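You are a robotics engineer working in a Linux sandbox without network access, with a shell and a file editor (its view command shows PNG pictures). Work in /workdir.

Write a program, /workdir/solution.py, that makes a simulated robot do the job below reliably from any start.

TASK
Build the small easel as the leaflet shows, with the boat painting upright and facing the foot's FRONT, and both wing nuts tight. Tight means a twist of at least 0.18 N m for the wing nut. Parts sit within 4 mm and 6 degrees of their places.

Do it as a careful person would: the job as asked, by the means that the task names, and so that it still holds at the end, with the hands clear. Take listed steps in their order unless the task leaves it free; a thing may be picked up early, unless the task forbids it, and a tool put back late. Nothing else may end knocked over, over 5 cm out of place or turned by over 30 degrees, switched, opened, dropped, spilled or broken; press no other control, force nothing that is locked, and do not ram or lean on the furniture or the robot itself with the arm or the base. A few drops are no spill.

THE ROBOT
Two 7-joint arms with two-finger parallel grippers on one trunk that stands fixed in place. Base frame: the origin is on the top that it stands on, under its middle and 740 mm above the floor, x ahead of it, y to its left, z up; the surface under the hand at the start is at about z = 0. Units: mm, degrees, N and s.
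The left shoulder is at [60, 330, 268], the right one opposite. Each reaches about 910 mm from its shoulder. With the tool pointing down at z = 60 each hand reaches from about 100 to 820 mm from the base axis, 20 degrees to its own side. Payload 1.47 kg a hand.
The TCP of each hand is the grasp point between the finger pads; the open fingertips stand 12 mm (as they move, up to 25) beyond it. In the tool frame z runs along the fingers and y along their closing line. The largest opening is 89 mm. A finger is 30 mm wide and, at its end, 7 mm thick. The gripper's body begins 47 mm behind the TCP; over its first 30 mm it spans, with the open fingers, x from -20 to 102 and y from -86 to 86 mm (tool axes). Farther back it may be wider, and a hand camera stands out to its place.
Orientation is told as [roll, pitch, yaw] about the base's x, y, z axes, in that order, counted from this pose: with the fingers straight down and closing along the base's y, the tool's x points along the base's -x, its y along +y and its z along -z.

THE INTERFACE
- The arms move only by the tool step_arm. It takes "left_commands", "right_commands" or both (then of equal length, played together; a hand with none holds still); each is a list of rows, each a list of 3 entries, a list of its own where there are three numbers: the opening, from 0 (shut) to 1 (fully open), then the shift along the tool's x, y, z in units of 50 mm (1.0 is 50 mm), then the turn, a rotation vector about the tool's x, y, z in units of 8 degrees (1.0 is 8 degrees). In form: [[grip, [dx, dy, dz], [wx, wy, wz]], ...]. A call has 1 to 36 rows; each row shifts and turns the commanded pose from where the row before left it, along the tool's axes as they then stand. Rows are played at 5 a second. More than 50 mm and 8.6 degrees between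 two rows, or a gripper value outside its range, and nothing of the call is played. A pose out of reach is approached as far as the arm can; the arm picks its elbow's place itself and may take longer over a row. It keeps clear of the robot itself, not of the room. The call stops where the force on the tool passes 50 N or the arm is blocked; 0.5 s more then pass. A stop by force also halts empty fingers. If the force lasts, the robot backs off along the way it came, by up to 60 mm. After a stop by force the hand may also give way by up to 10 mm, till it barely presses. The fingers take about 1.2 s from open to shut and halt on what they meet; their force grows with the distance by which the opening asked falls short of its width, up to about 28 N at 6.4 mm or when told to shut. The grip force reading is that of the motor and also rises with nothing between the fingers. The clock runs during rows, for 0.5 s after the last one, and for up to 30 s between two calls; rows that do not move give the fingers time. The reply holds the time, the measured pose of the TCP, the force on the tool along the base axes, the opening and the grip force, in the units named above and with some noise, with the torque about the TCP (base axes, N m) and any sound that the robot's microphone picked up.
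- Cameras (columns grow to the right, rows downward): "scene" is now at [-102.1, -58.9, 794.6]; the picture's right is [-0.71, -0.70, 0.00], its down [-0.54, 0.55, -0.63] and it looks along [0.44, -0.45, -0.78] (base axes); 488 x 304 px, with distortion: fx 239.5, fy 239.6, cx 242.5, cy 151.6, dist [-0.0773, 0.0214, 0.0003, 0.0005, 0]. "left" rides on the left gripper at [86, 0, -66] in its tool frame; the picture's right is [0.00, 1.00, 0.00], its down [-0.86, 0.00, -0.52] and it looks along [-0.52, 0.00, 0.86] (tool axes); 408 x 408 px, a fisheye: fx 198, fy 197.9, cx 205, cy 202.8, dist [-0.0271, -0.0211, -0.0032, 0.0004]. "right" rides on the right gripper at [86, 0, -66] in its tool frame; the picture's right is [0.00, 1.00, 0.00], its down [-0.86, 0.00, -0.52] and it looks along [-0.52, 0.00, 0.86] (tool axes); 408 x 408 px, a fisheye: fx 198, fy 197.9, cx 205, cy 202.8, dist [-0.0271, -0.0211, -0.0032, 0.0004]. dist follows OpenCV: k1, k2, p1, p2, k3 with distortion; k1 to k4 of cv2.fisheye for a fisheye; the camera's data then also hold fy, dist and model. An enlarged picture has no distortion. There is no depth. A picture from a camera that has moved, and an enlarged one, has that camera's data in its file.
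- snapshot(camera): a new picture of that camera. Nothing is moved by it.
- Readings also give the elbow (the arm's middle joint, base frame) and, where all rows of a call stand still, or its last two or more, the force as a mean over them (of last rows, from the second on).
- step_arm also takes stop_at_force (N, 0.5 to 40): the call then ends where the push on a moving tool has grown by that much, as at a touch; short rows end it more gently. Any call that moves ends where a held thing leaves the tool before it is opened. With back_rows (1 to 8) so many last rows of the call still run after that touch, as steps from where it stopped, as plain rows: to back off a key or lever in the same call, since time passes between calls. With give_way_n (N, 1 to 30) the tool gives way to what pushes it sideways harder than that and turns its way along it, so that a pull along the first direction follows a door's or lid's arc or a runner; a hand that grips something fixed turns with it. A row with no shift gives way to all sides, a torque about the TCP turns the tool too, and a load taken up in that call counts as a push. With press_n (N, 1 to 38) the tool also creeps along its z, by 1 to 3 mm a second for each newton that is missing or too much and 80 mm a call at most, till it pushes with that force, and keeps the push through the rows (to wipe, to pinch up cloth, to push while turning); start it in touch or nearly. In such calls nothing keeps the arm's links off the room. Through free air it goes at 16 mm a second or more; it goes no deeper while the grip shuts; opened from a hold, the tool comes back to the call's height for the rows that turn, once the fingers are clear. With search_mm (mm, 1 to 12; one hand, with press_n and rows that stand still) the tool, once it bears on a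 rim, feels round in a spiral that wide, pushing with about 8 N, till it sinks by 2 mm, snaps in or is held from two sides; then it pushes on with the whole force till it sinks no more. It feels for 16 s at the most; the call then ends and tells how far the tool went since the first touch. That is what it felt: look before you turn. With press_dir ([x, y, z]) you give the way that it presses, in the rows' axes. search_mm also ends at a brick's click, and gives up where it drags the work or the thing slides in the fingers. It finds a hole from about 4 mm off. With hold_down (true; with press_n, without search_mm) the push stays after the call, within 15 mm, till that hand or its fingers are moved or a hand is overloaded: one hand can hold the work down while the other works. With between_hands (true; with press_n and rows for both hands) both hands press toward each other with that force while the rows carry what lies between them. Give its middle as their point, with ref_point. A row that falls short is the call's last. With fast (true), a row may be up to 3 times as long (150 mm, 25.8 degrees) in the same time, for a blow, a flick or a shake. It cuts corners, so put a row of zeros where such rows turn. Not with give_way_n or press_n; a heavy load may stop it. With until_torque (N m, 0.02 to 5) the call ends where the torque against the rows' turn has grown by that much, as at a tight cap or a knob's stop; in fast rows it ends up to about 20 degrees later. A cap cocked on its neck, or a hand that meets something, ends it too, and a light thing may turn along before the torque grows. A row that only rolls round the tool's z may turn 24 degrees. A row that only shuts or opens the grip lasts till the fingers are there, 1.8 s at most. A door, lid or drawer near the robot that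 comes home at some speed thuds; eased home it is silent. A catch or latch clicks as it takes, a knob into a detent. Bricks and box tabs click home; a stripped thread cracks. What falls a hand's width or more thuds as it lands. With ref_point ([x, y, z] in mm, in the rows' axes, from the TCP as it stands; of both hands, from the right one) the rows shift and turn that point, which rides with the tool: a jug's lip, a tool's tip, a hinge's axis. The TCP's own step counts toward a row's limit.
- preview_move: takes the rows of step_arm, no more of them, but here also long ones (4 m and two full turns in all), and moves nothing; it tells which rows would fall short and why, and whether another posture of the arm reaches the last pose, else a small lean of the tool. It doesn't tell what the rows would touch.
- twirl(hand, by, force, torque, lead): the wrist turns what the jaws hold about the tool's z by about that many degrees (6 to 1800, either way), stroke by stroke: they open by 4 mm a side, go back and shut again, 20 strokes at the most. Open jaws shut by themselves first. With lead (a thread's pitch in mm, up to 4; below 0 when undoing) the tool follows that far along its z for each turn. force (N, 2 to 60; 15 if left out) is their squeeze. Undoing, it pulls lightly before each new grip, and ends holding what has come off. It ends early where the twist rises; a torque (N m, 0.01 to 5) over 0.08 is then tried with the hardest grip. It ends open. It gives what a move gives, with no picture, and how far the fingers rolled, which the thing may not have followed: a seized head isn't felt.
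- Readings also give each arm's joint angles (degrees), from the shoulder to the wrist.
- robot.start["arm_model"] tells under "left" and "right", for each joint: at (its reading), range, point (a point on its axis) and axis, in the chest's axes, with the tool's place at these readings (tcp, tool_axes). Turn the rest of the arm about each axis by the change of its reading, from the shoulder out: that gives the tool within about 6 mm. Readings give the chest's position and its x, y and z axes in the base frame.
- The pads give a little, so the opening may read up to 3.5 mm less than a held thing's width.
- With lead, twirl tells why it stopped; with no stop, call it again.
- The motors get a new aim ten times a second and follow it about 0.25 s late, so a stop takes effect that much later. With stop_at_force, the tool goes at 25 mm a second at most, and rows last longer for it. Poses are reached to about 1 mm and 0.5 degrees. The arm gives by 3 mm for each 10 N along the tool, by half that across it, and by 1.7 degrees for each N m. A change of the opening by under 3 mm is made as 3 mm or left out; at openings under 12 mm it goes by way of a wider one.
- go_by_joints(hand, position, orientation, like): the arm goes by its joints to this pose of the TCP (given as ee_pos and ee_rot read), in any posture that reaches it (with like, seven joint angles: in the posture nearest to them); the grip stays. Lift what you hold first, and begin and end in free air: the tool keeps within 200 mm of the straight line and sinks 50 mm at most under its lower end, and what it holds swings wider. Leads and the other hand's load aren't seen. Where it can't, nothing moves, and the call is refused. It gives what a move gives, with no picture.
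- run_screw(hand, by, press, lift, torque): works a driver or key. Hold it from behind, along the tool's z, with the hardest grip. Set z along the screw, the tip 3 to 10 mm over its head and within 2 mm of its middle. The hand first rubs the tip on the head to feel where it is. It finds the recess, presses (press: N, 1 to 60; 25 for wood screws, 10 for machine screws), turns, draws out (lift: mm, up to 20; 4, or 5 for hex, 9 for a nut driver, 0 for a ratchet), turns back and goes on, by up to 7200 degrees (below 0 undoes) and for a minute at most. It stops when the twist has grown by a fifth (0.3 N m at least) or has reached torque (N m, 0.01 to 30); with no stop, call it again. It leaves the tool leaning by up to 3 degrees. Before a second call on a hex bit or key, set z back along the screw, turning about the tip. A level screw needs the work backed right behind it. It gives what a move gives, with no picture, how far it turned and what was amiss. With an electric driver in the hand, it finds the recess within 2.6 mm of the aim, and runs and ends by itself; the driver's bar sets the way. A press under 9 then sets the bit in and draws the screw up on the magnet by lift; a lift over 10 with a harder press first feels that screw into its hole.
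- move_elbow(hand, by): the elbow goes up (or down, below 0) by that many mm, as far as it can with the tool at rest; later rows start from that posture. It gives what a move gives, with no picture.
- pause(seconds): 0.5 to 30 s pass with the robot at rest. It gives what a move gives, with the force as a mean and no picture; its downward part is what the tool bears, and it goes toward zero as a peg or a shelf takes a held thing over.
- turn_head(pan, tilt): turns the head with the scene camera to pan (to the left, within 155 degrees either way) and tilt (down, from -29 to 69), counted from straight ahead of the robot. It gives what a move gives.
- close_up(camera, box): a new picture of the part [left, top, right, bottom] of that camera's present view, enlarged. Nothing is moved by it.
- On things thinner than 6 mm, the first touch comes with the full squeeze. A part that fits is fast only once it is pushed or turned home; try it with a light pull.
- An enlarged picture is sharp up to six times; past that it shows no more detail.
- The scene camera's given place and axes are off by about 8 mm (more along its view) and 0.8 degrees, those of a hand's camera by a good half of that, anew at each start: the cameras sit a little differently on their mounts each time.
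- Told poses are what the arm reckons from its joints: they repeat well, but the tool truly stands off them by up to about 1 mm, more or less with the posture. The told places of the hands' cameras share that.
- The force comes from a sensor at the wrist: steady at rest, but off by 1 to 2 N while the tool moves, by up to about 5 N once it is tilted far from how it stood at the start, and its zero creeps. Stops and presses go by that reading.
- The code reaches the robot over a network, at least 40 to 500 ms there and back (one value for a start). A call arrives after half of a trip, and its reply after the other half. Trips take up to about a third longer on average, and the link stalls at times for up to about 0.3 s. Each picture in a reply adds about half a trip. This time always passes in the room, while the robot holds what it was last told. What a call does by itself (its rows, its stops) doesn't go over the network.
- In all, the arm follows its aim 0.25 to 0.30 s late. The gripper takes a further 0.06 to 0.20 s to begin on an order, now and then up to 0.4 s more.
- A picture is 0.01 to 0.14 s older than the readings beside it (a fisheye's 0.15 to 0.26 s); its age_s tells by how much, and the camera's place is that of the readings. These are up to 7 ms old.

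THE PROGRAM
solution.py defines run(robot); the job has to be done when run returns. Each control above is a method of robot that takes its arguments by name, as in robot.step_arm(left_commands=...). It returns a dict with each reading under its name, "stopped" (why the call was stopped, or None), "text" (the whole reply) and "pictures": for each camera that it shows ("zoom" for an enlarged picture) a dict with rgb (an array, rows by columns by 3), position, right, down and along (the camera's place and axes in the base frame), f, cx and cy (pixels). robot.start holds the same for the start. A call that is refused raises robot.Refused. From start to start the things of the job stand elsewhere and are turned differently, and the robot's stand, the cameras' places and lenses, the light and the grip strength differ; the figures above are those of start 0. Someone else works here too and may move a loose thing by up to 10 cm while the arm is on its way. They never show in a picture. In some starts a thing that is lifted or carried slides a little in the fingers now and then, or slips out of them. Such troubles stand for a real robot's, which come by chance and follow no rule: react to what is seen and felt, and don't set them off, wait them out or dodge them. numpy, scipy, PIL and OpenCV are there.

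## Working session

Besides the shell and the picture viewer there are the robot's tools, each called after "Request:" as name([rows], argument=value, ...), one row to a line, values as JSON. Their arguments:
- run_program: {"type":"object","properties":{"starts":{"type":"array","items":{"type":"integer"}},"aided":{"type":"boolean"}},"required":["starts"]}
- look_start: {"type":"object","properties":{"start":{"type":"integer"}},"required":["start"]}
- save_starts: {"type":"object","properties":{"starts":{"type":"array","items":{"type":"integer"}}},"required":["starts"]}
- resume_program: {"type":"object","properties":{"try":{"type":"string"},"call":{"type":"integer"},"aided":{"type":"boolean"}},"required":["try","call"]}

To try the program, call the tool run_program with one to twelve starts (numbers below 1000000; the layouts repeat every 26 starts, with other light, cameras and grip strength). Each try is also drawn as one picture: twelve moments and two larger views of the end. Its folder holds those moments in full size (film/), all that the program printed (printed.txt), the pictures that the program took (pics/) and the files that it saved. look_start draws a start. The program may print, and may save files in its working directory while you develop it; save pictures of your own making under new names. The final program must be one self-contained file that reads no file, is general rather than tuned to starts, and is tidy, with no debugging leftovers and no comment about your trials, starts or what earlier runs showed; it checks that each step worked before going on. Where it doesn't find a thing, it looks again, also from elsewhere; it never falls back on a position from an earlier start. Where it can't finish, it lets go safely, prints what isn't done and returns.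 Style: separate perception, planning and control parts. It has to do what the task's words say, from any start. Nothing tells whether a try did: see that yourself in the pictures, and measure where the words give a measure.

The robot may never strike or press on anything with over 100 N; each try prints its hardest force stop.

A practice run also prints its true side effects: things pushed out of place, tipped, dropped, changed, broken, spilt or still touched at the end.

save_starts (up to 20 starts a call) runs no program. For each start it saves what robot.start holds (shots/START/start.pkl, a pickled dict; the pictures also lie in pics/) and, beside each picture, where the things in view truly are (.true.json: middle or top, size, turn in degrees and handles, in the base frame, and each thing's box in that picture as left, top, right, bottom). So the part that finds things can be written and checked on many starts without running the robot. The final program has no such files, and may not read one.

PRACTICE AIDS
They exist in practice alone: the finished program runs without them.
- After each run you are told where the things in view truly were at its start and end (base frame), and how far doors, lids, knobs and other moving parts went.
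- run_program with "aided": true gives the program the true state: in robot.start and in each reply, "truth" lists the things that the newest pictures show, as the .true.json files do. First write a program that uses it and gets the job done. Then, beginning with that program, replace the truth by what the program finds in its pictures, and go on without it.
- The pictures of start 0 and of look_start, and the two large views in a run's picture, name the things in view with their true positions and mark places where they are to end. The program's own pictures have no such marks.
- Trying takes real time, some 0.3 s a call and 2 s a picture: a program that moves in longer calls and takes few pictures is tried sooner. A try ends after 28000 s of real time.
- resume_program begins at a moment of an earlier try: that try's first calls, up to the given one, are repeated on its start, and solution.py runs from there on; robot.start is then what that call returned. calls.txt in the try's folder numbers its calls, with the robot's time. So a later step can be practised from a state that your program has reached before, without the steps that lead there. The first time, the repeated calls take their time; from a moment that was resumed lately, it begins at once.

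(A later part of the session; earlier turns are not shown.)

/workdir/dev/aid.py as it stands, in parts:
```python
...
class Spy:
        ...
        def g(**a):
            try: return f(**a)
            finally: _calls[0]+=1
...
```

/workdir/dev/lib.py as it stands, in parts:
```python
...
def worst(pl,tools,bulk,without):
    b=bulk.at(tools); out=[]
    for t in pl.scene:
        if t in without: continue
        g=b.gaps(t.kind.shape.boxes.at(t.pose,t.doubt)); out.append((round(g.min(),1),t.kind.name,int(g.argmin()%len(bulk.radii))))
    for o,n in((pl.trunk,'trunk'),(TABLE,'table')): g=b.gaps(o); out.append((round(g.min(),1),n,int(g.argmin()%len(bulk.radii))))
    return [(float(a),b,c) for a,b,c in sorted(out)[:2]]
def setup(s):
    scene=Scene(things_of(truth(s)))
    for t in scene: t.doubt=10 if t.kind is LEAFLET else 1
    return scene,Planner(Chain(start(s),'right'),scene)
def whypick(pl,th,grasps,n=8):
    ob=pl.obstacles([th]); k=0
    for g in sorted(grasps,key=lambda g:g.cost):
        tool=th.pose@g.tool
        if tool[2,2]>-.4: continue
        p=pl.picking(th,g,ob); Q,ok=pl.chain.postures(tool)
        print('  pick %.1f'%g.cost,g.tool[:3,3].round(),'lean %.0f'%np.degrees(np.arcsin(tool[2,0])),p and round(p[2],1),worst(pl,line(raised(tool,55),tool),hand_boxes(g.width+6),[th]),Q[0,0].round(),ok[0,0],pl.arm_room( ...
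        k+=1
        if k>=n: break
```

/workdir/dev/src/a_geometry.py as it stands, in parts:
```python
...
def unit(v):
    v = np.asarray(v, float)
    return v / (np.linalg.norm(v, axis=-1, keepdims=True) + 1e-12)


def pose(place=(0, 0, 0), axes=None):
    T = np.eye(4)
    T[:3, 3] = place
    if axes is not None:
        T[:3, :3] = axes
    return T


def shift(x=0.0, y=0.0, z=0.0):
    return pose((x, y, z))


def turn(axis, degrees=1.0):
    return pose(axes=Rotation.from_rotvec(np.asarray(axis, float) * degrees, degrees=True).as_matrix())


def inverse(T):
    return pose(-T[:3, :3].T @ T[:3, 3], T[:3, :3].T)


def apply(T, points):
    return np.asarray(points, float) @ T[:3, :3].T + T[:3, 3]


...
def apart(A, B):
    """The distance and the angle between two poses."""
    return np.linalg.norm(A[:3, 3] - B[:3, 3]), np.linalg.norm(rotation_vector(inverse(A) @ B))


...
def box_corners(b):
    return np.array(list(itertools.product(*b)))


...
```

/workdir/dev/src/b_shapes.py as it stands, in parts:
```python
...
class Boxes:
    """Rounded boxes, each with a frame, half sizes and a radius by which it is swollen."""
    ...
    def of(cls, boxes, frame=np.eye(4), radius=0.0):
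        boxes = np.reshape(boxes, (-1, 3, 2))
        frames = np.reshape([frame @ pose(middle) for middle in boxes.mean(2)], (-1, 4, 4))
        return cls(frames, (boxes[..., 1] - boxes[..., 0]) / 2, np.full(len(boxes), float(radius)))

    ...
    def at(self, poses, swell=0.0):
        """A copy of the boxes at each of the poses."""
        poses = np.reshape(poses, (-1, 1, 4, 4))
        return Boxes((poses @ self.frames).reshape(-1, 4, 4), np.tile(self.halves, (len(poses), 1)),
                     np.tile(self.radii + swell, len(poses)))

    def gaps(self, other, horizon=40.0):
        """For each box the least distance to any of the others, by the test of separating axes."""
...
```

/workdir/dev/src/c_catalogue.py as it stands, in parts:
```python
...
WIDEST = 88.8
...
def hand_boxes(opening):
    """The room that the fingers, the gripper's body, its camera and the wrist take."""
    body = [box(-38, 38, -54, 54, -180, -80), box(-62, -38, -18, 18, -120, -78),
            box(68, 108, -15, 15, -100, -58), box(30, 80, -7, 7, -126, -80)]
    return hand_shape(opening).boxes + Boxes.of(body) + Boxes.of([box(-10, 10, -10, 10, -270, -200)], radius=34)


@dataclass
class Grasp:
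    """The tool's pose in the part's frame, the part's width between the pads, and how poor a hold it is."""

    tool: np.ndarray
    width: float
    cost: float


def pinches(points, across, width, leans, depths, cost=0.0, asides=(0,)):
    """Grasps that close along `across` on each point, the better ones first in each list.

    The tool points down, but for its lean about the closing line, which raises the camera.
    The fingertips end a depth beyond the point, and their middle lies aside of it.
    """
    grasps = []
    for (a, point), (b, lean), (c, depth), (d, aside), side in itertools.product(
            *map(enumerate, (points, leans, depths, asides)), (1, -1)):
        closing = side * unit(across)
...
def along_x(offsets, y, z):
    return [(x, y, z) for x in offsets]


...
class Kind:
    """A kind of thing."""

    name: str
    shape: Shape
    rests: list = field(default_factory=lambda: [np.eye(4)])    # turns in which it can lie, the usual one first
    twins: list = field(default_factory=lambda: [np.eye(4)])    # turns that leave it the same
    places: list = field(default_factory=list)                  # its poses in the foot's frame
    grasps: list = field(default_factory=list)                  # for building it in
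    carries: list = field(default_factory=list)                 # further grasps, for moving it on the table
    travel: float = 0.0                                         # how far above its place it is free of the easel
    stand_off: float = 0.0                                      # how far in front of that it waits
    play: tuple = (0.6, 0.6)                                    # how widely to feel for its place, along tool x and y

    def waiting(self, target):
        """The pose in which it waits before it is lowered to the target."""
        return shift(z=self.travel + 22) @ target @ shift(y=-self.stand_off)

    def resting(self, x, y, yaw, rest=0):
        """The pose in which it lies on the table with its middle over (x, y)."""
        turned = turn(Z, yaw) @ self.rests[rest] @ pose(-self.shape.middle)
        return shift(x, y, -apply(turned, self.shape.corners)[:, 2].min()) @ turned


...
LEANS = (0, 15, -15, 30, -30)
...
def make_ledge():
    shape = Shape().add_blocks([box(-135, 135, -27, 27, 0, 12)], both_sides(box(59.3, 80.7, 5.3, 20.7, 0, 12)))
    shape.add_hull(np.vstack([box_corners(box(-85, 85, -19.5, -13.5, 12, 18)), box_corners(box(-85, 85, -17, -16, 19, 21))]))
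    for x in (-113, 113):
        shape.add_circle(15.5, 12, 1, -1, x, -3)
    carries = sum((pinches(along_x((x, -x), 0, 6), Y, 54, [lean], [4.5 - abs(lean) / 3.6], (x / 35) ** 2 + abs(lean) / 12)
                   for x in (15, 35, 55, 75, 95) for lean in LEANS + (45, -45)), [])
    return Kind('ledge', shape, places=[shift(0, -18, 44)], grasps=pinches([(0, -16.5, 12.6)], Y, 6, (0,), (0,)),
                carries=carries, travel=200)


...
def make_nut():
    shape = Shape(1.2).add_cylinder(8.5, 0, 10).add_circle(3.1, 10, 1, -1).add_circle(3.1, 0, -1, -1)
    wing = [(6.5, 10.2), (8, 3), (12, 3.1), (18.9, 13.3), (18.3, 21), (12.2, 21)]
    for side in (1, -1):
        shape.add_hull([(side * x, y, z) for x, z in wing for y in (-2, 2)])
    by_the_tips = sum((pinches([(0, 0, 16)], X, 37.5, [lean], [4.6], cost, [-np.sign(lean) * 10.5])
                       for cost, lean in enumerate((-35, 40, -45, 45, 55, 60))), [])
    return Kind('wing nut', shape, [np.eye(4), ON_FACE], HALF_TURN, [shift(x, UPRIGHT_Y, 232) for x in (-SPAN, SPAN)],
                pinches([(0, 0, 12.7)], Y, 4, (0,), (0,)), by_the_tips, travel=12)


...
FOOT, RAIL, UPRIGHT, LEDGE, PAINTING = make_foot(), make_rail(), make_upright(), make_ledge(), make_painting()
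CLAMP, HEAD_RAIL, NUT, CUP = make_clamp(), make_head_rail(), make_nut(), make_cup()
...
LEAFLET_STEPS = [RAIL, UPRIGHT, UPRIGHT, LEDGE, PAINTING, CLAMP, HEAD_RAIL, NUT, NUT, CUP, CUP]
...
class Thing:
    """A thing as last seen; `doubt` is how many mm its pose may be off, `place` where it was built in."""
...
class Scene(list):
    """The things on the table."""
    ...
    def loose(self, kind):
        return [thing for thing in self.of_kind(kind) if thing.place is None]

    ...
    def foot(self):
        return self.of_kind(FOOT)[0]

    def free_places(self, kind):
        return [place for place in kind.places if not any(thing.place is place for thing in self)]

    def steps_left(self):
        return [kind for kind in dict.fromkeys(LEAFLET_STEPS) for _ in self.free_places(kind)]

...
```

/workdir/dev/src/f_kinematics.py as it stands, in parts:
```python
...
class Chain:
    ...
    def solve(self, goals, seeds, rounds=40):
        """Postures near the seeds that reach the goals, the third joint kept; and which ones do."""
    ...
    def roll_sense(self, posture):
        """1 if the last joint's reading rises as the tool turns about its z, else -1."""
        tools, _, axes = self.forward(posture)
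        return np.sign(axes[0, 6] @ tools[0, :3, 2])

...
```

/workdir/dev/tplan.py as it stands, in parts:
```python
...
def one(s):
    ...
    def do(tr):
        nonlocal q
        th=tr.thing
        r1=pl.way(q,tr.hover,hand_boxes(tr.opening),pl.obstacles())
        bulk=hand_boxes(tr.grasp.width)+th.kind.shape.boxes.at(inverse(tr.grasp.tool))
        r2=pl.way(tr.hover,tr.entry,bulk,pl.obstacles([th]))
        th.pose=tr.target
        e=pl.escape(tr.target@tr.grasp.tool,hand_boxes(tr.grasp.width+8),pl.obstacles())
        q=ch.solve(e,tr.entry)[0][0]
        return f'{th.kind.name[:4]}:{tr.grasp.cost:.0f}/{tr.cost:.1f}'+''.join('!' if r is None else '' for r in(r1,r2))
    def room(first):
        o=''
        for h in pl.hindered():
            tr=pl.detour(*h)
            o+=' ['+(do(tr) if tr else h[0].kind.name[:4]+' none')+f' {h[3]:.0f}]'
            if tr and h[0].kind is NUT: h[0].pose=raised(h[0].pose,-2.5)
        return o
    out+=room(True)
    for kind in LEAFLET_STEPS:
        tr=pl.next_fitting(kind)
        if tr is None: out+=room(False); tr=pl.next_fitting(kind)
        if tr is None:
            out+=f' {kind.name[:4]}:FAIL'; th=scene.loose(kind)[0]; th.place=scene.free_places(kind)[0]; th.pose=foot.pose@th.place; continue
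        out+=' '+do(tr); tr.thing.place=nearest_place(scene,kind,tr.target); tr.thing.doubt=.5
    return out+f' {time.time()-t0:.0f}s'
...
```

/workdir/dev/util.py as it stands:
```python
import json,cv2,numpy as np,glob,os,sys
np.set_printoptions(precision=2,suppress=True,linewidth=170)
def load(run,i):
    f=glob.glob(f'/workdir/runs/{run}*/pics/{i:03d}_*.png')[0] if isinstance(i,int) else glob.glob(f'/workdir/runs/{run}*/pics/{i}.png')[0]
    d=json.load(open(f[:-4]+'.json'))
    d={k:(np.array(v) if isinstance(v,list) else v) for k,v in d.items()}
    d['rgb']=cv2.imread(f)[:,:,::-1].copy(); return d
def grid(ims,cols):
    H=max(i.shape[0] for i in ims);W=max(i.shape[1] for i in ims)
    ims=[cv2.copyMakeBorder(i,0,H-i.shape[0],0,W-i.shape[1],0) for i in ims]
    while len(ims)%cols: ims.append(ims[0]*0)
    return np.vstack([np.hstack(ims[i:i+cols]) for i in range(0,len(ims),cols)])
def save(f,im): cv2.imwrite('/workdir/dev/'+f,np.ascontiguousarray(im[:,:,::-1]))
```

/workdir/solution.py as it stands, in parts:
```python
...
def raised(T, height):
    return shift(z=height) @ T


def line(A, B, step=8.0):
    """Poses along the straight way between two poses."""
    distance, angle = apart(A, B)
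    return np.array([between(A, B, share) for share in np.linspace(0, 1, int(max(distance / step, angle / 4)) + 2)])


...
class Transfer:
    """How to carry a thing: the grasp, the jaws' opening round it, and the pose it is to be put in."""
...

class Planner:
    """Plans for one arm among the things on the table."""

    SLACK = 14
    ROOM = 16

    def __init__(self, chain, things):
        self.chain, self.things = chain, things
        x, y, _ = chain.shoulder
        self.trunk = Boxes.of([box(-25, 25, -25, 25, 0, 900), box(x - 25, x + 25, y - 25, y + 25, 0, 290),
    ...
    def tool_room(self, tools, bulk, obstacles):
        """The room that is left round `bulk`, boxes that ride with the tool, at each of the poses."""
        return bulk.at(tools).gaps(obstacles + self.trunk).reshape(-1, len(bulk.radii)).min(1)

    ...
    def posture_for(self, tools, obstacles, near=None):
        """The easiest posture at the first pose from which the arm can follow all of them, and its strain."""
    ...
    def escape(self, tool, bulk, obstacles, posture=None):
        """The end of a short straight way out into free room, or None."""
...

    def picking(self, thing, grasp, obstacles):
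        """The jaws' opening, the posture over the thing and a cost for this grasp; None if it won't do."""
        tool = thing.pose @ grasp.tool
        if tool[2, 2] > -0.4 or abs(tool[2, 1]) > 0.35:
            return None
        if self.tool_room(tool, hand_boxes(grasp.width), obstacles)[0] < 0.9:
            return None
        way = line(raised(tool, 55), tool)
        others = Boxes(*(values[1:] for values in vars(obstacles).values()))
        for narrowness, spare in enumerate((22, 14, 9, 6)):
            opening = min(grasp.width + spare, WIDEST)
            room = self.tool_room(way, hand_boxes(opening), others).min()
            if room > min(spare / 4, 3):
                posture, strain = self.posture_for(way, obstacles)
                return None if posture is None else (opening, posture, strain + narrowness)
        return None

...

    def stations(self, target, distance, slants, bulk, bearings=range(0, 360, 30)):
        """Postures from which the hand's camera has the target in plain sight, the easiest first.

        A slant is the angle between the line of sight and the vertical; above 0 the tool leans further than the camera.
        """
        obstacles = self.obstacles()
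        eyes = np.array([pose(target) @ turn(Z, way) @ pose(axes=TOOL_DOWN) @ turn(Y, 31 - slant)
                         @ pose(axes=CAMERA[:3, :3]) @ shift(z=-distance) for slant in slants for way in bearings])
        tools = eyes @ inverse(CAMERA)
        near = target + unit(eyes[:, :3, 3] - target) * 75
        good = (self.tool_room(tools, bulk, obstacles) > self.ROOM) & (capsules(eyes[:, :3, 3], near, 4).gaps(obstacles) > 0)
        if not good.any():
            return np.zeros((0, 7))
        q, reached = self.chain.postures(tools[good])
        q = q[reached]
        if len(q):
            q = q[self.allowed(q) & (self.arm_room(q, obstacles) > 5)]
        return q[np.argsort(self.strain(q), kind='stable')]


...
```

```bash
cd /workdir/dev; python - <<'EOF'
import re
def sub(f,a,b,n=1):
    s=open(f).read(); assert a in s,(f,a); open(f,'w').write(s.replace(a,b,n))
f='src/c_catalogue.py'
sub(f,'''    width: float
    cost: float

''','''    width: float
    cost: float
    closes: bool = True

''')
sub(f,'''    travel: float = 0.0  ''','''    pulls: list = field(default_factory=list)                   # grasps and hooks for pulling it over the table
    travel: float = 0.0  ''')
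sub(f,'''    carries = sum((pinches(along_x((x, -x), 0, 6), Y, 54, [lean], [4.5 - abs(lean) / 3.6], (x / 35) ** 2 + abs(lean) / 12)
                   for x in (15, 35, 55, 75, 95) for lean in LEANS + (45, -45)), [])
    return Kind('ledge', shape, places=[shift(0, -18, 44)], grasps=pinches([(0, -16.5, 12.6)], Y, 6, (0,), (0,)),
                carries=carries, travel=200)
''','''    def across(offsets, leans):
        return [grasp for x, lean in itertools.product(offsets, leans)
                for grasp in pinches(along_x((x, -x), 0, 6), Y, 54, [lean], [4 - abs(lean) / 3.6], x / 40 + abs(lean) / 15)]

    hooks = [replace(grasp, closes=False) for side, lean in itertools.product((1, -1), (30, -30, 42, -42))
             for grasp in pinches([(0, side * (27 + abs(lean) / 2.7), 3)], X, 40, [lean], [0], abs(lean) / 15, [16 * np.sign(lean)])
             if grasp.tool[1, 2] * side > 0]
    return Kind('ledge', shape, places=[shift(0, -18, 44)], grasps=pinches([(0, -16.5, 12.6)], Y, 6, (0,), (0,)),
                carries=across((0, 25), LEANS), pulls=hooks + across((60, 110), LEANS), travel=200)
''')
f='src/g_planning.py'
sub(f,'''    """How to bring a thing to a target pose: the grasp, the jaws' opening round it, and the postures over both ends."""
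''','''    """How to bring a thing to a target pose: the grasp, the jaws' opening round it, and the postures over both ends.

    Without an `entry` posture the thing is not lifted but pulled over the table.
    """
''')
sub(f,'''        self.chain, self.scene = chain, scene
''','''        self.chain, self.scene = chain, scene
        self.known = {}
''')
s=open(f).read()
a=s.index('    def picking('); b=s.index('    def hindered(')
s=s[:a]+'''    def _once(self, method, tool, obstacles, *more):
        """The method's result for this tool pose among these obstacles, worked out only once."""
        key = method.__name__, (tool.round(2) + 0).tobytes(), hash(obstacles.frames.tobytes() + obstacles.radii.tobytes())
        if key not in self.known:
            self.known[key] = method(tool, obstacles, *more)
        return self.known[key]

    def picking(self, tool, obstacles, width):
        """The jaws' opening, the posture over the thing and a cost for taking hold in this pose; None if it won't do."""
        if tool[2, 2] > -0.4 or abs(tool[2, 1]) > 0.35:
            return None
        if self.tool_room(tool, hand_boxes(width), obstacles)[0] < 0.5:
            return None
        way = line(raised(tool, HOVER), tool)
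        for narrowness, spare in enumerate((22, 14, 9, 6)):
            opening = min(width + spare, WIDEST)
            if self.tool_room(way, hand_boxes(opening), obstacles[1:]).min() > min(spare / 4, 3):
                posture, strain = self.posture_for(way, obstacles)
                return None if posture is None else (opening, posture, strain + narrowness)
        return None

    def placing(self, tool, obstacles, width, kind, target):
        """The posture over the target and a cost for letting go in this pose; None if it won't do."""
        opened = hand_boxes(min(width + 8, WIDEST))
        if self.tool_room(tool, opened, obstacles)[0] < 0.3:
            return None
        on_table = apply(target, kind.shape.middle)[2] < 16
        if on_table:
            way = line(raised(tool, HOVER), tool)
        else:
            above = raised(tool, kind.travel)
            way = np.vstack([line(kind.waiting(target) @ inverse(target) @ tool, above), line(above, tool)])
        room = self.tool_room(way, hand_boxes(width), obstacles[1:]).min()
        posture, strain = self.posture_for(way, obstacles) if room > 0.3 else (None, 0)
        if posture is None or self.escape(tool, opened, obstacles + kind.shape.boxes.at(target)) is None:
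            return None
        if kind is NUT and not on_table:
            strain += abs(posture[6] + 90 * self.chain.roll_sense(posture)) / 15
        return posture, strain + max(0, 4 - room) / 4

    def picks(self, thing, grasps, obstacles):
        """The grasps by which the thing can be taken, the better ones first, each with what `picking` tells."""
        for grasp in sorted(grasps, key=lambda grasp: grasp.cost):
            pick = self._once(self.picking, thing.pose @ grasp.tool, obstacles, grasp.width)
            if pick:
                yield grasp, *pick

    def transfer(self, thing, targets, grasps):
        """The best way to bring the thing to one of the target poses, or None."""
        obstacles = self.obstacles([thing])
        best = None
        for grasp, opening, hover, effort in self.picks(thing, grasps, obstacles):
            if best and grasp.cost >= best.cost - 0.3:
                break
            for target in () if best and grasp.cost + effort >= best.cost else targets:
                place = self._once(self.placing, target @ grasp.tool, obstacles, grasp.width, thing.kind, target)
                if place:
                    cost = grasp.cost + effort + place[1] + np.abs(hover - place[0]).max() / 300
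                    if not best or cost < best.cost:
                        best = Transfer(thing, target, grasp, opening, hover, place[0], cost)
        return best

    def fitting(self, thing):
        """The best way to build the thing in from where it lies, or None."""
        kind = thing.kind
        turns = [turn(Z, angle) for angle in range(0, 360, 20)] if kind is NUT else kind.twins
        targets = [self.scene.foot.pose @ place @ T for place in self.scene.free_places(kind) for T in turns]
        return self.transfer(thing, targets, kind.grasps)

    def next_fitting(self, kind):
        return min(filter(None, map(self.fitting, self.scene.loose(kind))), key=lambda transfer: transfer.cost, default=None)

'''+s[b:]
a=s.index('    def detour('); b=s.index('    def stations(')
s=s[:a]+'''    def pulls(self, thing):
        """The ways to pull the thing straight over the table toward the robot."""
        obstacles = self.obstacles([thing])
        inward = unit((self.chain.shoulder - thing.middle) * [1, 1, 0])
        for grasp, opening, hover, effort in itertools.islice(self.picks(thing, thing.kind.pulls, obstacles), 6):
            tool = thing.pose @ grasp.tool
            bulk = hand_boxes(opening) + thing.kind.shape.boxes.at(inverse(grasp.tool))
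            room = min(self.tool_room(tool, bulk, obstacles[1:])[0] - 0.5, 8)
            back = unit(-tool[:3, 2] * [1, 1, 0])
            for direction in [inward, unit(inward + back), back] if grasp.closes else [back]:
                for length in range(10, 230, 10):
                    moved = pose(direction * length)
                    if direction @ inward < 0.3 or self.tool_room(moved @ tool, bulk, obstacles[1:])[0] < room:
                        break
                    if length % 20 == 0 and self.posture_for(line(tool, moved @ tool, 30), obstacles, hover)[0] is not None:
                        yield Transfer(thing, moved @ thing.pose, grasp, opening, hover, None, grasp.cost + effort + length / 60)

    def detour(self, thing, double, later, cost):
        """A way to move a hindered thing to where it can be built in from, or None."""
        kind = thing.kind

        def onward_cost(T):
            double.pose = T
            onward = later.fitting(double)
            return onward.cost if onward else np.inf

        pulls = [(onward_cost(pull.target), pull) for pull in self.pulls(thing)]
        least, best = min(pulls, key=lambda option: option[0] + 0.5 * option[1].cost, default=(np.inf, None))
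        if least < min(cost - 3, self.AWKWARD):
            return best
        grasps = [pick[0] for pick in itertools.islice(self.picks(thing, kind.grasps + kind.carries, self.obstacles([thing])), 30)]
        spots = self.free_spots(thing) if grasps else []
        least, best = (least, best) if least < cost - 3 else (cost - 3, None)
        for spot in itertools.chain(spots[:12], spots[12::max(len(spots) // 40, 1)]):
            onward = onward_cost(spot)
            targets = [raised(spot @ twin, 2.5 if kind is NUT else 0) for twin in kind.twins]
            transfer = self.transfer(thing, targets, grasps) if onward < least else None
            if transfer:
                best, least = transfer, onward - 1
                if least < 2:
                    break
        return best

'''+s[b:]
open(f,'w').write(s)
f='tplan.py'
sub(f,'''        bulk=hand_boxes(tr.grasp.width)''','''        if tr.entry is None:
            d=apart(th.pose,tr.target)[0]; th.pose=tr.target; q=ch.solve(raised(tr.target@tr.grasp.tool,55),tr.hover)[0][0]
            return ('pinch' if tr.grasp.closes else 'rake')+f'{d:.0f}:{tr.cost:.1f}'+'!'*(r1 is None)
        bulk=hand_boxes(tr.grasp.width)''')
sub(f,"if tr is None: out+=room(False); tr","if tr is None or (kind is LEDGE and tr.cost>8): out+=room(False); tr")
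sub(f,"            tr=pl.detour(*h)","            if first and h[0].kind is LEDGE: continue\n            tr=pl.detour(*h)")
sub('lib.py',"p=pl.picking(th,g,ob)","p=pl.picking(tool,ob,g.width)")
EOF
export OMP_NUM_THREADS=1; time timeout 570 python tplan.py
```

```text
 0  [wing none inf] back:0/1.8 upri:0/1.1 upri:0/1.8 ledg:0/0.3 pain:1/1.8 canv:0/0.5 head:0/0.2 wing:0/1.7 [wing none inf] wing:FAIL dipp:1/1.4 dipp:1/2.0 11s
 1  [wing none inf] back:0/0.1 upri:0/2.0 upri:0/2.9 ledg:0/0.2 pain:1/1.9 canv:1/4.2 head:0/0.2 wing:0/1.3 [wing none inf] wing:FAIL dipp:1/1.3 dipp:1/1.4 8s
 2  back:0/0.2 upri:0/1.0 upri:0/2.0 ledg:0/0.3 pain:1/2.2 canv:0/0.1 head:0/0.2 wing:0/1.4 wing:0/1.7 dipp:1/1.3 dipp:1/1.4 8s
 3  back:0/0.1 upri:0/0.3 upri:0/0.4 [ledg none inf] ledg:FAIL pain:1/1.8 canv:0/0.2 head:0/0.1 wing:0/1.5 wing:0/1.6 dipp:1/1.5 dipp:1/2.3! 14s
 4  [canv:0/0.2 inf] [wing none inf] back:1/2.7 upri:0/0.7 upri:0/1.5 [pinch80:3.8 inf] [wing none inf] ledg:0/0.2 pain:1/1.8 canv:0/0.2 head:0/0.1 wing:0/1.4 [wing none inf] wing:FAIL dipp:1/1.3 dipp:2/3.0! 19s
 5  [dipp none inf] back:0/0.1 upri:0/0.3 upri:0/0.3 [pinch100:5.2 inf] [dipp none inf] ledg:0/1.7 pain:1/1.4 canv:0/1.1 head:0/0.1 wing:0/1.4 wing:0/1.7 dipp:1/1.3 [dipp none inf] dipp:FAIL 219s
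 6  [wing none inf] [wing none inf] back:0/1.3 upri:1/2.3 upri:4/6.5 [ledg none inf] [wing none inf] [wing none inf] ledg:FAIL pain:1/1.6 canv:0/0.2 head:0/0.1 [wing none inf] [wing none inf] wing:FAIL [wing none inf] wing:FAIL dipp:1/1.4 dipp:1/1.7! 18s
 7  [head:2/5.1 inf] [wing none inf] back:0/0.2 upri:0/1.5 upri:1/2.1 ledg:0/0.4 pain:1/1.6 canv:0/0.6 head:0/0.2 wing:0/1.5 [wing none inf] wing:FAIL dipp:1/1.3 dipp:1/1.3! 11s
 8  back:0/0.6 upri:0/0.5 upri:0/0.5 [ledg none inf] ledg:FAIL pain:1/1.7 canv:0/0.2 head:0/0.2 wing:0/1.4 wing:0/1.5 dipp:1/1.4 dipp:1/1.8 11s
 9  back:0/2.1 upri:0/0.5 upri:0/0.9 [rake20:2.4 inf] ledg:0/0.5 pain:1/2.2 canv:0/0.2 head:0/0.1 wing:0/1.2 wing:0/1.8 dipp:1/1.3 dipp:2/3.1! 12s
10  [canv:0/0.2 inf] back:0/0.1 upri:0/1.3 upri:0/3.4 [rake60:3.0 inf] ledg:0/0.4 pain:1/2.0 canv:0/0.3 head:0/0.1 wing:0/1.4 wing:0/1.5 dipp:1/1.3 dipp:1/1.4! 16s
11  back:0/1.0 upri:0/1.8 upri:1/3.2 [rake60:3.0 inf] ledg:0/0.4 pain:1/1.4! canv:1/1.3 head:0/0.2 wing:0/1.2 wing:0/1.4 dipp:1/1.5 dipp:1/2.5 15s
12  [canv:0/0.3 inf] [wing none inf] [wing none inf] back:0/0.3 upri:1/2.4 upri:0/4.1 [rake20:2.4 inf] [wing none inf] [wing none inf] ledg:0/0.5 pain:1/1.4 canv:0/0.2 head:0/0.1 [wing none inf] [wing none inf] wing:FAIL [wing none inf] wing:FAIL dipp:1/1.3! dipp:1/1.4 22s
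13  back:0/0.8 upri:0/0.3 upri:0/0.5 [rake60:3.3 inf] ledg:0/0.2 pain:1/2.2 canv:0/0.2 head:0/0.2 wing:0/1.3 wing:0/1.5 dipp:1/1.3 dipp:1/1.4! 14s
14  back:0/0.1 upri:0/0.3 upri:0/1.3 [pinch20:1.8 inf] ledg:0/0.2 pain:1/2.0 canv:0/0.4 head:0/0.1 wing:0/1.8 wing:0/1.9 dipp:1/1.6 dipp:1/3.6! 15s
15  [wing none inf] back:0/0.1 upri:0/0.9 upri:1/1.8 [rake100:4.7 inf] [wing none inf] ledg:0/0.5 pain:1/1.9 canv:0/0.1 head:0/0.2 wing:0/1.2 [wing none inf] wing:FAIL dipp:1/1.3 dipp:1/1.4 16s
16  [wing none inf] [wing none inf] back:0/0.2 upri:0/1.5 upri:0/3.8 [ledg none inf] [wing none inf] [wing none inf] ledg:FAIL pain:1/1.7 canv:2/3.3 head:0/2.0 [wing none inf] [wing none inf] wing:FAIL [wing none inf] wing:FAIL dipp:1/1.4 dipp:1/1.5! 23s
17  [head:0/0.2 inf] [wing none inf] back:0/0.1 upri:0/0.4 upri:0/0.4 ledg:0/0.5 pain:1/1.5 canv:0/2.8 head:0/0.1 wing:0/1.2 [wing none inf] wing:FAIL dipp:1/1.3 dipp:1/1.9! 14s
18  back:0/0.1 upri:0/0.5 upri:1/1.5 [ledg none inf] ledg:FAIL pain:1/1.5 canv:0/0.2 head:0/0.2 wing:0/1.0 wing:0/1.7 dipp:1/1.4 dipp:1/1.9! 12s
19  [canv:0/0.1 inf] back:0/0.2 upri:0/1.0 upri:0/2.0 ledg:0/0.4 pain:1/1.4 canv:0/0.2 head:0/0.2 wing:0/1.3 wing:0/1.8 dipp:1/1.3 dipp:1/1.5 11s
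20  [upri:0/0.3 inf] back:0/0.2 upri:0/2.1 upri:1/2.3 [ledg none inf] ledg:FAIL pain:1/1.8 canv:0/0.2 head:0/0.2 wing:0/1.2 wing:0/1.4 dipp:1/1.4 dipp:1/1.5! 16s
21  [canv:0/0.0 inf] back:0/1.6 upri:1/1.9 upri:1/3.1 [ledg none inf] ledg:FAIL pain:1/1.7 canv:2/2.3 head:0/0.2 wing:0/1.3 wing:0/1.5 dipp:1/1.4 dipp:1/1.5! 16s
22  back:0/1.2 upri:1/1.7 upri:1/3.1 [ledg:4/3.7 inf] ledg:0/0.1 pain:1/1.2 canv:0/0.5 head:0/1.7 wing:0/1.2 wing:0/1.7 dipp:1/1.3 dipp:1/1.3 17s
23  back:0/0.3 upri:0/2.1 upri:1/3.1 [ledg none inf] ledg:FAIL pain:1/2.0 canv:0/0.1 head:0/0.2 wing:0/1.2 wing:0/1.2 dipp:1/1.4 dipp:1/1.5 15s
24  [canv:0/0.2 inf] back:0/0.2 upri:0/1.5 upri:1/2.8 [rake80:3.3 inf] ledg:0/0.2 pain:1/1.3 canv:0/0.5 head:0/0.2 wing:0/1.4 wing:0/1.9 dipp:1/1.3 dipp:1/1.4 17s
25  [canv:1/2.1 inf] back:0/0.2 upri:1/2.6 upri:0/3.2 ledg:0/0.3 pain:1/2.0 canv:0/1.3 head:0/2.2 wing:0/1.5 wing:0/1.9 dipp:1/1.3 dipp:1/1.8! 11s
real	4m53.479s
user	9m37.132s
sys	0m0.605s
```

```bash
cd /workdir/dev; cat > t.py <<'EOF'
from lib import *
def upto(s,n):
    scene,pl=setup(s); foot=scene.foot
    for kind in LEAFLET_STEPS[:n]:
        th=scene.loose(kind)[0]; th.place=scene.free_places(kind)[0]; th.pose=foot.pose@th.place
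    return scene,pl
if __name__=='__main__':
  for s in (3,6,8,16,18,20,21,23):
    scene,pl=upto(s,3); th=scene.loose(LEDGE)[0]; ob=pl.obstacles([th])
    d=(th.middle-pl.chain.shoulder)[:2]
    print(s,'r %.0f'%np.linalg.norm(d),'ang %.0f'%np.degrees(np.arccos(abs(unit(d)@th.pose[:2,0]))))
    pk=list(pl.picks(th,LEDGE.pulls,ob)); print('  picks',[(g.closes,round(g.cost,1),round(e,1)) for g,o,h,e in pk][:8])
    ps=list(pl.pulls(th)); print('  pulls',[(round(apart(p.target,th.pose)[0]),round(np.linalg.norm((p.target[:3,3]-pl.chain.shoulder)[:2]))) for p in ps][:12])
    if not pk: whypick(pl,th,[g for g in LEDGE.pulls if not g.closes and (th.pose@g.tool)[:2,2]@d>0],4)
  scene,pl=setup(1); th=[t for t in scene.loose(NUT) if t.pose[2,2]<.5][0]; whypick(pl,th,NUT.carries,12); print(len(pl.free_spots(th)))
  for h in pl.hindered():
    th,double,later,c=h
    for spot in pl.free_spots(th)[:3]:
        double.pose=spot; print(spot[:3,3],later.fitting(double) is not None)
        for g in [p[0] for p in pl.picks(th,NUT.carries,pl.obstacles([th]))][:3]:
            tool=raised(spot,2.5)@g.tool; print('   ',tool[2,2],worst(pl,tool,hand_boxes(45.5),[th]),pl.placing(tool,pl.obstacles([th]),g.width,NUT,spot))
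EOF
python t.py
```

```text
3 r 805 ang 78
  picks [(False, 2.8, np.float64(0.6)), (False, 2.8, np.float64(2.6))]
  pulls [(20, 785), (40, 766), (60, 746), (20, 785), (40, 766), (60, 746)]
6 r 789 ang 53
  picks [(True, 4.8, np.float64(0.0))]
  pulls []
8 r 804 ang 55
  picks []
  pulls []
  pick 2.0 [  0. -40.  32.] lean 30 None [(3.6, 'table', 0), (40.0, 'back rail', 0)] [-14. 109.   0.   1. -17.  70.  39.] False [-75.]
  pick 2.0 [  0. -40.  32.] lean -30 None [(3.6, 'table', 0), (40.0, 'back rail', 0)] [ -16.   57.    0.   49.  -32.   23. -118.] False [24.]
  pick 2.8 [  0. -38.  31.] lean 42 None [(3.5, 'table', 0), (40.0, 'back rail', 0)] [-14.  81.   0.  33. -42.  38.  65.] True [-26.]
  pick 2.8 [  0. -38.  31.] lean -42 None [(2.3, 'table', 11), (40.0, 'back rail', 0)] [ -14.   81.    0.   33.  -42.   38. -115.] True [-26.]
16 r 818 ang 78
  picks [(False, 2.8, np.float64(2.6)), (False, 2.8, np.float64(4.0))]
  pulls [(20, 799), (40, 779), (20, 799), (40, 779)]
18 r 779 ang 80
  picks [(False, 2.8, np.float64(0.9)), (False, 2.8, np.float64(2.8))]
  pulls [(20, 759), (40, 739), (60, 720), (20, 759), (40, 739), (60, 720)]
20 r 787 ang 83
  picks []
  pulls []
  pick 2.0 [  0. -40.  32.] lean 30 None [(3.6, 'table', 0), (40.0, 'back rail', 0)] [-10.  76.   0.  41.  -6.  34.  12.] True [-20.]
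  pick 2.0 [  0. -40.  32.] lean -30 None [(3.6, 'table', 0), (40.0, 'back rail', 0)] [ -10.   76.    0.   40.   -6.   34. -168.] True [-20.]
  pick 2.8 [  0. -38.  31.] lean 42 None [(3.5, 'table', 0), (40.0, 'back rail', 0)] [-11.  69.   0.  60. -23.  10.  27.] True [-6.]
  pick 2.8 [  0. -38.  31.] lean -42 None [(2.3, 'table', 11), (40.0, 'back rail', 0)] [ -11.   69.    0.   60.  -23.   10. -153.] True [-6.]
21 r 772 ang 77
  picks [(False, 2.8, np.float64(0.8)), (False, 2.8, np.float64(1.5))]
  pulls [(20, 752), (40, 733), (20, 752), (40, 733)]
23 r 772 ang 71
  picks []
  pulls []
  pick 2.0 [ 0. 40. 32.] lean 30 None [(3.6, 'table', 4), (40.0, 'back rail', 0)] [-12.  70.   0.  51. -18.  32.  33.] True [-10.]
  pick 2.0 [ 0. 40. 32.] lean -30 None [(3.6, 'table', 0), (40.0, 'back rail', 0)] [ -12.   70.    0.   51.  -18.   32. -147.] True [-10.]
  pick 2.8 [ 0. 38. 31.] lean 42 None [(3.5, 'table', 0), (40.0, 'back rail', 0)] [-14.  65.   0.  63. -48.  16.  61.] True [-0.]
  pick 2.8 [ 0. 38. 31.] lean -42 None [(2.3, 'table', 11), (40.0, 'back rail', 0)] [ -14.   65.    0.   63.  -48.   16. -119.] True [-0.]
  pick 0.0 [ 0. 20. 26.] lean 55 None [(-38.0, 'trunk', 13), (-5.3, 'dipper cup', 10)] [ 85.  45.   0.  95. -38.  85. 151.] True [40.]
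  pick 1.0 [ 0. 21. 24.] lean -50 None [(-22.6, 'trunk', 13), (-16.4, 'table', 11)] [ 83.  41.   0. 100. -37.  79. -30.] True [40.]
  pick 2.0 [ 0. 21. 22.] lean 45 None [(-5.5, 'trunk', 13), (1.8, 'table', 0)] [ 81.  38.   0. 104. -35.  74. 149.] True [40.]
  pick 3.0 [ 0. 21. 22.] lean -45 None [(-5.8, 'dipper cup', 11), (-5.6, 'table', 11)] [ 81.  38.   0. 104. -35.  74. -31.] True [40.]
  pick 4.0 [ 0. 22. 19.] lean -35 None [(-5.8, 'dipper cup', 11), (2.1, 'table', 0)] [ 78.  31.   0. 111. -32.  63. -34.] True [40.]
  pick 5.0 [ 0. 22. 17.] lean -30 None [(-5.8, 'dipper cup', 11), (2.3, 'table', 0)] [ 76.  28.   0. 115. -30.  58. -37.] True [40.]
801
[250.  60.   0.] True
[250.  60.   0.] True
[250.  60.   0.] True
```

```bash
cd /workdir/dev; python - <<'EOF'
def sub(f,a,b,n=1):
    s=open(f).read(); assert a in s,(f,a); open(f,'w').write(s.replace(a,b,n))
f='src/c_catalogue.py'
sub(f,'''    by_the_tips = sum((pinches([(0, 0, 16)], X, 37.5, [lean], [4.6], cost, [-np.sign(lean) * 10.5])
                       for cost, lean in enumerate((-35, 40, -45, 45, 55, 60))), [])
''','''    by_the_tips = [grasp for cost, lean in enumerate((75, -75, 90, -90, 60, -60, 45, -40))
                   for grasp in pinches([(0, 0, 17)], X, 37.5, [lean], [5], cost / 2, [-np.sign(lean) * np.interp(abs(lean), (45, 90), (10.5, 4))])]
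''')
f='src/g_planning.py'
s=open(f).read()
a=s.index('    def hindered('); b=s.index('    def stations(')
s=s[:a]+'''    def cost_from(self, thing, T):
        """The cost of building the thing in if it lay in this pose."""
        lying, thing.pose = thing.pose, T
        transfer = self.fitting(thing)
        thing.pose = lying
        return transfer.cost if transfer else np.inf

    def rehearse(self):
        """Go through the remaining steps in thought; returns an outlook for each part, in their order."""
        outlooks = {}
        scene = self.scene
        for kind in scene.steps_left():
            planner = Planner(self.chain, scene)
            transfer = planner.next_fitting(kind)
            double = transfer.thing if transfer else min(scene.loose(kind), key=lambda thing: np.linalg.norm(thing.middle - self.chain.shoulder))
            outlooks[self.scene[scene.index(double)]] = Outlook(planner, double, transfer.cost if transfer else np.inf)
            place = nearest_place(scene, kind, transfer.target if transfer else double.pose)
            built = Thing(kind, scene.foot.pose @ place, 0.5, place)
            scene = Scene(built if thing is double else replace(thing) for thing in scene)
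        return outlooks

    def free_spots(self, thing, reserved):
        """Poses in which the thing would lie clear of the others and of the finished easel, the handiest first."""
        kind, shoulder = thing.kind, self.chain.shoulder
        standing = np.vstack([apply(other.pose, other.kind.shape.corners) for other in self.scene] + [shoulder, shoulder * [1, -1, 1]])
        borders = ConvexHull(standing[:, :2]).equations
        grid = np.array(list(itertools.product(np.arange(100, 800, 25.0), np.arange(-900, 400, 25.0))))
        reach = np.linalg.norm(grid - shoulder[:2], axis=1)
        turns = range(0, 360 // min(len(kind.twins), 2), 20) if kind is not CUP else [0]
        lying = np.array([kind.resting(0, 0, yaw) for yaw in turns])
        spots = np.array([shift(*place) @ lying for place in grid[(reach > 240) & (reach < 700)]]).reshape(-1, 4, 4)
        bounds = np.c_[kind.shape.corners.min(0), kind.shape.corners.max(0)]
        corners = spots[:, :2, :3] @ box_corners(bounds).T + spots[:, :2, 3:]
        spots = spots[(borders[:, :2] @ corners + borders[:, 2:]).max((1, 2)) < 0]
        easel = sum((part.shape.boxes.at(self.scene.foot.pose @ part.places, 15) for part in (LEDGE, UPRIGHT)), self.trunk)
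        room = Boxes.of([bounds]).at(spots).gaps(self.obstacles([thing])[1:] + easel + reserved, 50)
        middles = spots[:, :3, :3] @ kind.shape.middle + spots[:, :3, 3]
        effort = (np.linalg.norm(middles - thing.middle, axis=1) / 4 - 3 * room
                  + np.abs(np.linalg.norm(middles - shoulder, axis=1) - 540) / 3)
        order = np.argsort(effort)
        spots = spots[order[room[order] > 12]]
        return [*spots[:12], *spots[12::max(len(spots) // 60, 1)]]

    def carrying(self, thing, outlook, cost, reserved=Boxes.of([])):
        """A way to carry the thing to where building it in costs less than `cost`, or None.

        A wing nut that lies on its side is stood up on the head rail, where the hand can come from the side.
        """
        kind = thing.kind
        grasps = [pick[0] for pick in itertools.islice(self.picks(thing, kind.grasps + kind.carries, self.obstacles([thing])), 30)]
        if kind is NUT and thing.pose[2, 2] < 0.7:
            spots = [rail.pose @ shift(x, 0, 12) for rail in self.scene.built(HEAD_RAIL) for x in (0, -15, 15)]
        else:
            spots = self.free_spots(thing, reserved) if grasps else []
        best = None
        for spot in spots:
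            onward = outlook.cost_from(spot)
            transfer = self.transfer(thing, [spot @ twin for twin in kind.twins], grasps) if onward < cost else None
            if transfer:
                best, cost = transfer, onward - 1
                if cost < 2:
                    break
        return best

    def pulls(self, thing):
        """The ways to pull the thing straight over the table toward the robot."""
        obstacles = self.obstacles([thing])
        inward = unit((self.chain.shoulder - thing.middle) * [1, 1, 0])
        for grasp, opening, hover, effort in itertools.islice(self.picks(thing, thing.kind.pulls, obstacles), 6):
            tool = thing.pose @ grasp.tool
            bulk = hand_boxes(opening) + thing.kind.shape.boxes.at(inverse(grasp.tool))
            room = min(self.tool_room(tool, bulk, obstacles[1:])[0] - 0.5, 8)
            back = unit(-tool[:3, 2] * [1, 1, 0])
            for direction in [inward, unit(inward + back), back] if grasp.closes else [back]:
                for length in range(10, 230, 10):
                    moved = pose(direction * length)
                    if direction @ inward < 0.3 or self.tool_room(moved @ tool, bulk, obstacles[1:])[0] < room:
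                        break
                    if length % 20 == 0 and self.posture_for(line(tool, moved @ tool, 30), obstacles, hover)[0] is not None:
                        yield Transfer(thing, moved @ thing.pose, grasp, opening, hover, None, grasp.cost + effort + length / 60)

    def pulling(self, thing, outlook):
        """The best pull after which the thing can be built in, or at least be lifted; or None."""
        obstacles = self.obstacles([thing])
        best, least = None, outlook.cost - 3
        for pull in self.pulls(thing):
            picks = self.picks(replace(thing, pose=pull.target), thing.kind.grasps + thing.kind.carries, obstacles)
            lifting = min((grasp.cost + effort for grasp, _, _, effort in itertools.islice(picks, 4)), default=np.inf)
            cost = min(outlook.cost_from(pull.target), self.AWKWARD + lifting) + pull.cost / 2
            if cost < least:
                best, least = pull, cost
        return best

    def detour(self, thing, outlooks):
        """The next move that helps a part which could hardly be built in from where it lies, or None."""
        outlook = outlooks[thing]
        transfer = self.carrying(thing, outlook, outlook.cost - 3) or self.pulling(thing, outlook)
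        if transfer or not thing.kind.pulls or outlook.planner.pulling(outlook.double, outlook):
            return transfer
        pull = Planner(self.chain, Scene(other for other in self.scene if other is thing or other not in outlooks)).pulling(thing, outlook)
        if pull:
            moving = hand_boxes(pull.opening).at(pull.grasp.tool) + thing.kind.shape.boxes
            lane = moving.at(line(thing.pose, pull.target, 20), 10)
            for other in outlooks:
                if other is not thing and other.kind.shape.boxes.at(other.pose).gaps(lane).min() < 0:
                    return self.carrying(other, outlooks[other], 2 * self.AWKWARD, lane)
        return None

    def preparation(self):
        """The next move that has to come before the next step, for its sake or a later one's; or None."""
        outlooks = self.rehearse()
        hindered = (thing for thing, outlook in outlooks.items() if outlook.cost > self.AWKWARD)
        return next(filter(None, (self.detour(thing, outlooks) for thing in hindered)), None)

'''+s[b:]
open(f,'w').write(s)
sub(f,'''class Planner:
''','''@dataclass
class Outlook:
    """A part's turn in a rehearsal: a planner for the scene as it would be then, the part's double in it, and the cost."""

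    planner: 'Planner'
    double: Thing
    cost: float

    def cost_from(self, T):
        """The cost of building the part in if it lay in this pose."""
        lying, self.double.pose = self.double.pose, T
        transfer = self.planner.fitting(self.double)
        self.double.pose = lying
        return transfer.cost if transfer else np.inf


class Planner:
''')
s=open(f).read()
a=s.index('    def cost_from(self, thing, T)'); b=s.index('    def rehearse(')
open(f,'w').write(s[:a]+s[b:])
sub(f,'''        on_table = apply(target, kind.shape.middle)[2] < 16
        if on_table:''','''        for_good = min(apart(self.scene.foot.pose @ place, target)[0] for place in kind.places) < 5
        if not for_good:''')
sub(f,'kind is NUT and not on_table','kind is NUT and for_good')
sub(f,'''        if self.tool_room(tool, opened, obstacles)[0] < 0.3:
            return None
''','''        if self.tool_room(tool, opened, obstacles)[0] < 0.3:
            return None
''')
f='tplan.py'
s=open(f).read()
a=s.index('    def room(first)'); b=s.index('        if tr is None:\n')
s=s[:a]+'''    def room():
        o=''
        for _ in range(7):
            tr=pl.preparation()
            if tr is None: break
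            o+=' ['+do(tr)+']'
        return o
    out+=room()
    for kind in LEAFLET_STEPS:
        tr=pl.next_fitting(kind)
        if tr is None or tr.cost>8: out+=room(); tr=pl.next_fitting(kind)
'''+s[b:]
open(f,'w').write(s)
EOF
export OMP_NUM_THREADS=1; time timeout 570 python tplan.py 0 1 3 4 6 7 8 12 15 16 17 18 20 21 22 23
```

```text
 0  back:0/1.8 upri:0/1.1 upri:0/1.8 ledg:0/0.3 pain:1/1.8 canv:0/0.5 head:0/0.2 wing:0/1.7 wing:FAIL dipp:1/1.4 dipp:1/2.0 9s
 1  back:0/0.1 upri:0/2.0 upri:0/2.9 ledg:0/0.2 pain:1/1.9 canv:1/4.2 head:0/0.2 wing:0/1.3 wing:FAIL dipp:1/1.3 dipp:1/1.4 8s
 3  back:0/0.1 upri:0/0.3 upri:0/0.4 ledg:FAIL pain:1/1.8 canv:0/0.2 head:0/0.1 wing:0/1.5 wing:0/1.6 dipp:1/1.5 dipp:1/2.3! 23s
 4  [ledg:2/2.7] [canv:0/0.1] back:1/2.7 upri:0/0.7 upri:0/1.5 ledg:0/0.2 pain:1/1.8 canv:0/0.2 head:0/0.1 wing:0/1.4 wing:FAIL dipp:1/1.3 dipp:2/3.0! 18s
 6  back:0/1.3 upri:1/2.3 upri:4/6.5 ledg:FAIL pain:1/1.6 canv:0/0.2 head:0/0.1 wing:FAIL wing:FAIL dipp:1/1.4 dipp:1/1.7! 14s
 7  [head:2/5.1] back:0/0.2 upri:0/1.5 upri:1/2.1 ledg:0/0.4 pain:1/1.6 canv:0/0.6 head:2/2.1 wing:0/1.5 wing:FAIL dipp:1/1.3 dipp:1/1.3! 13s
 8  back:0/0.6 upri:0/0.5 upri:0/0.5 ledg:FAIL pain:1/1.7 canv:0/0.2 head:0/0.2 wing:0/1.4 wing:0/1.5 dipp:1/1.4 dipp:1/1.8 14s
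12  [canv:0/0.3] back:0/0.3 upri:1/2.4 upri:0/4.1 [rake20:2.4] ledg:0/0.5 pain:1/1.4 canv:0/0.5 head:0/0.1 wing:FAIL wing:FAIL dipp:1/1.3! dipp:1/1.4 25s
15  [rake60:4.0] [ledg:1/1.3] back:0/0.1 upri:0/0.9 upri:1/1.8 ledg:0/0.2 pain:1/1.9 canv:0/0.1 head:0/0.2 wing:0/1.2 wing:FAIL dipp:1/1.3 dipp:1/1.4 16s
16  [upri:0/0.9] [rake80:6.7] [ledg:2/6.0] back:0/0.2 upri:0/1.6 upri:0/4.2 ledg:0/0.3 pain:1/1.7 canv:2/3.3 head:0/2.0 wing:FAIL wing:FAIL dipp:1/1.3 dipp:1/1.4! 30s
17  [head:0/0.2] back:0/0.1 upri:0/0.4 upri:0/0.4 ledg:0/0.5 pain:1/1.5 canv:0/2.8 head:0/1.1 wing:0/1.2 wing:FAIL dipp:1/1.3 dipp:1/1.9! 15s
18  back:0/0.1 upri:0/0.5 upri:1/1.5 [rake60:4.7] [ledg:2/2.7] ledg:0/2.2 pain:1/1.5 canv:0/0.2 head:0/0.2 wing:0/1.0 wing:0/1.7 dipp:1/1.3 dipp:1/1.8! 22s
20  [upri:0/0.3] back:0/0.2 upri:0/2.1 upri:1/2.3 ledg:FAIL pain:1/1.8 canv:0/0.2 head:0/0.2 wing:0/1.2 wing:0/1.4 dipp:1/1.4 dipp:1/1.5! 22s
21  [canv:2/3.2] back:0/1.6 upri:1/1.9 upri:1/3.1 ledg:FAIL pain:1/1.7 canv:1/2.3 head:0/0.2 wing:0/1.3 wing:0/1.5 dipp:1/1.4 dipp:1/1.5! 31s
22  [ledg:4/4.1] back:0/1.2 upri:1/1.7 upri:1/3.1 ledg:0/0.6 pain:1/1.2 canv:0/0.5 head:0/1.7 wing:0/1.2 wing:0/1.7 dipp:1/1.3 dipp:1/1.3 16s
23  back:0/0.3 upri:0/2.1 upri:1/3.1 ledg:FAIL pain:1/2.0 canv:0/0.1 head:0/0.2 wing:0/1.2 wing:0/1.2 dipp:1/1.4 dipp:1/1.5 18s
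real	2m36.175s
user	4m53.562s
sys	0m0.719s
```

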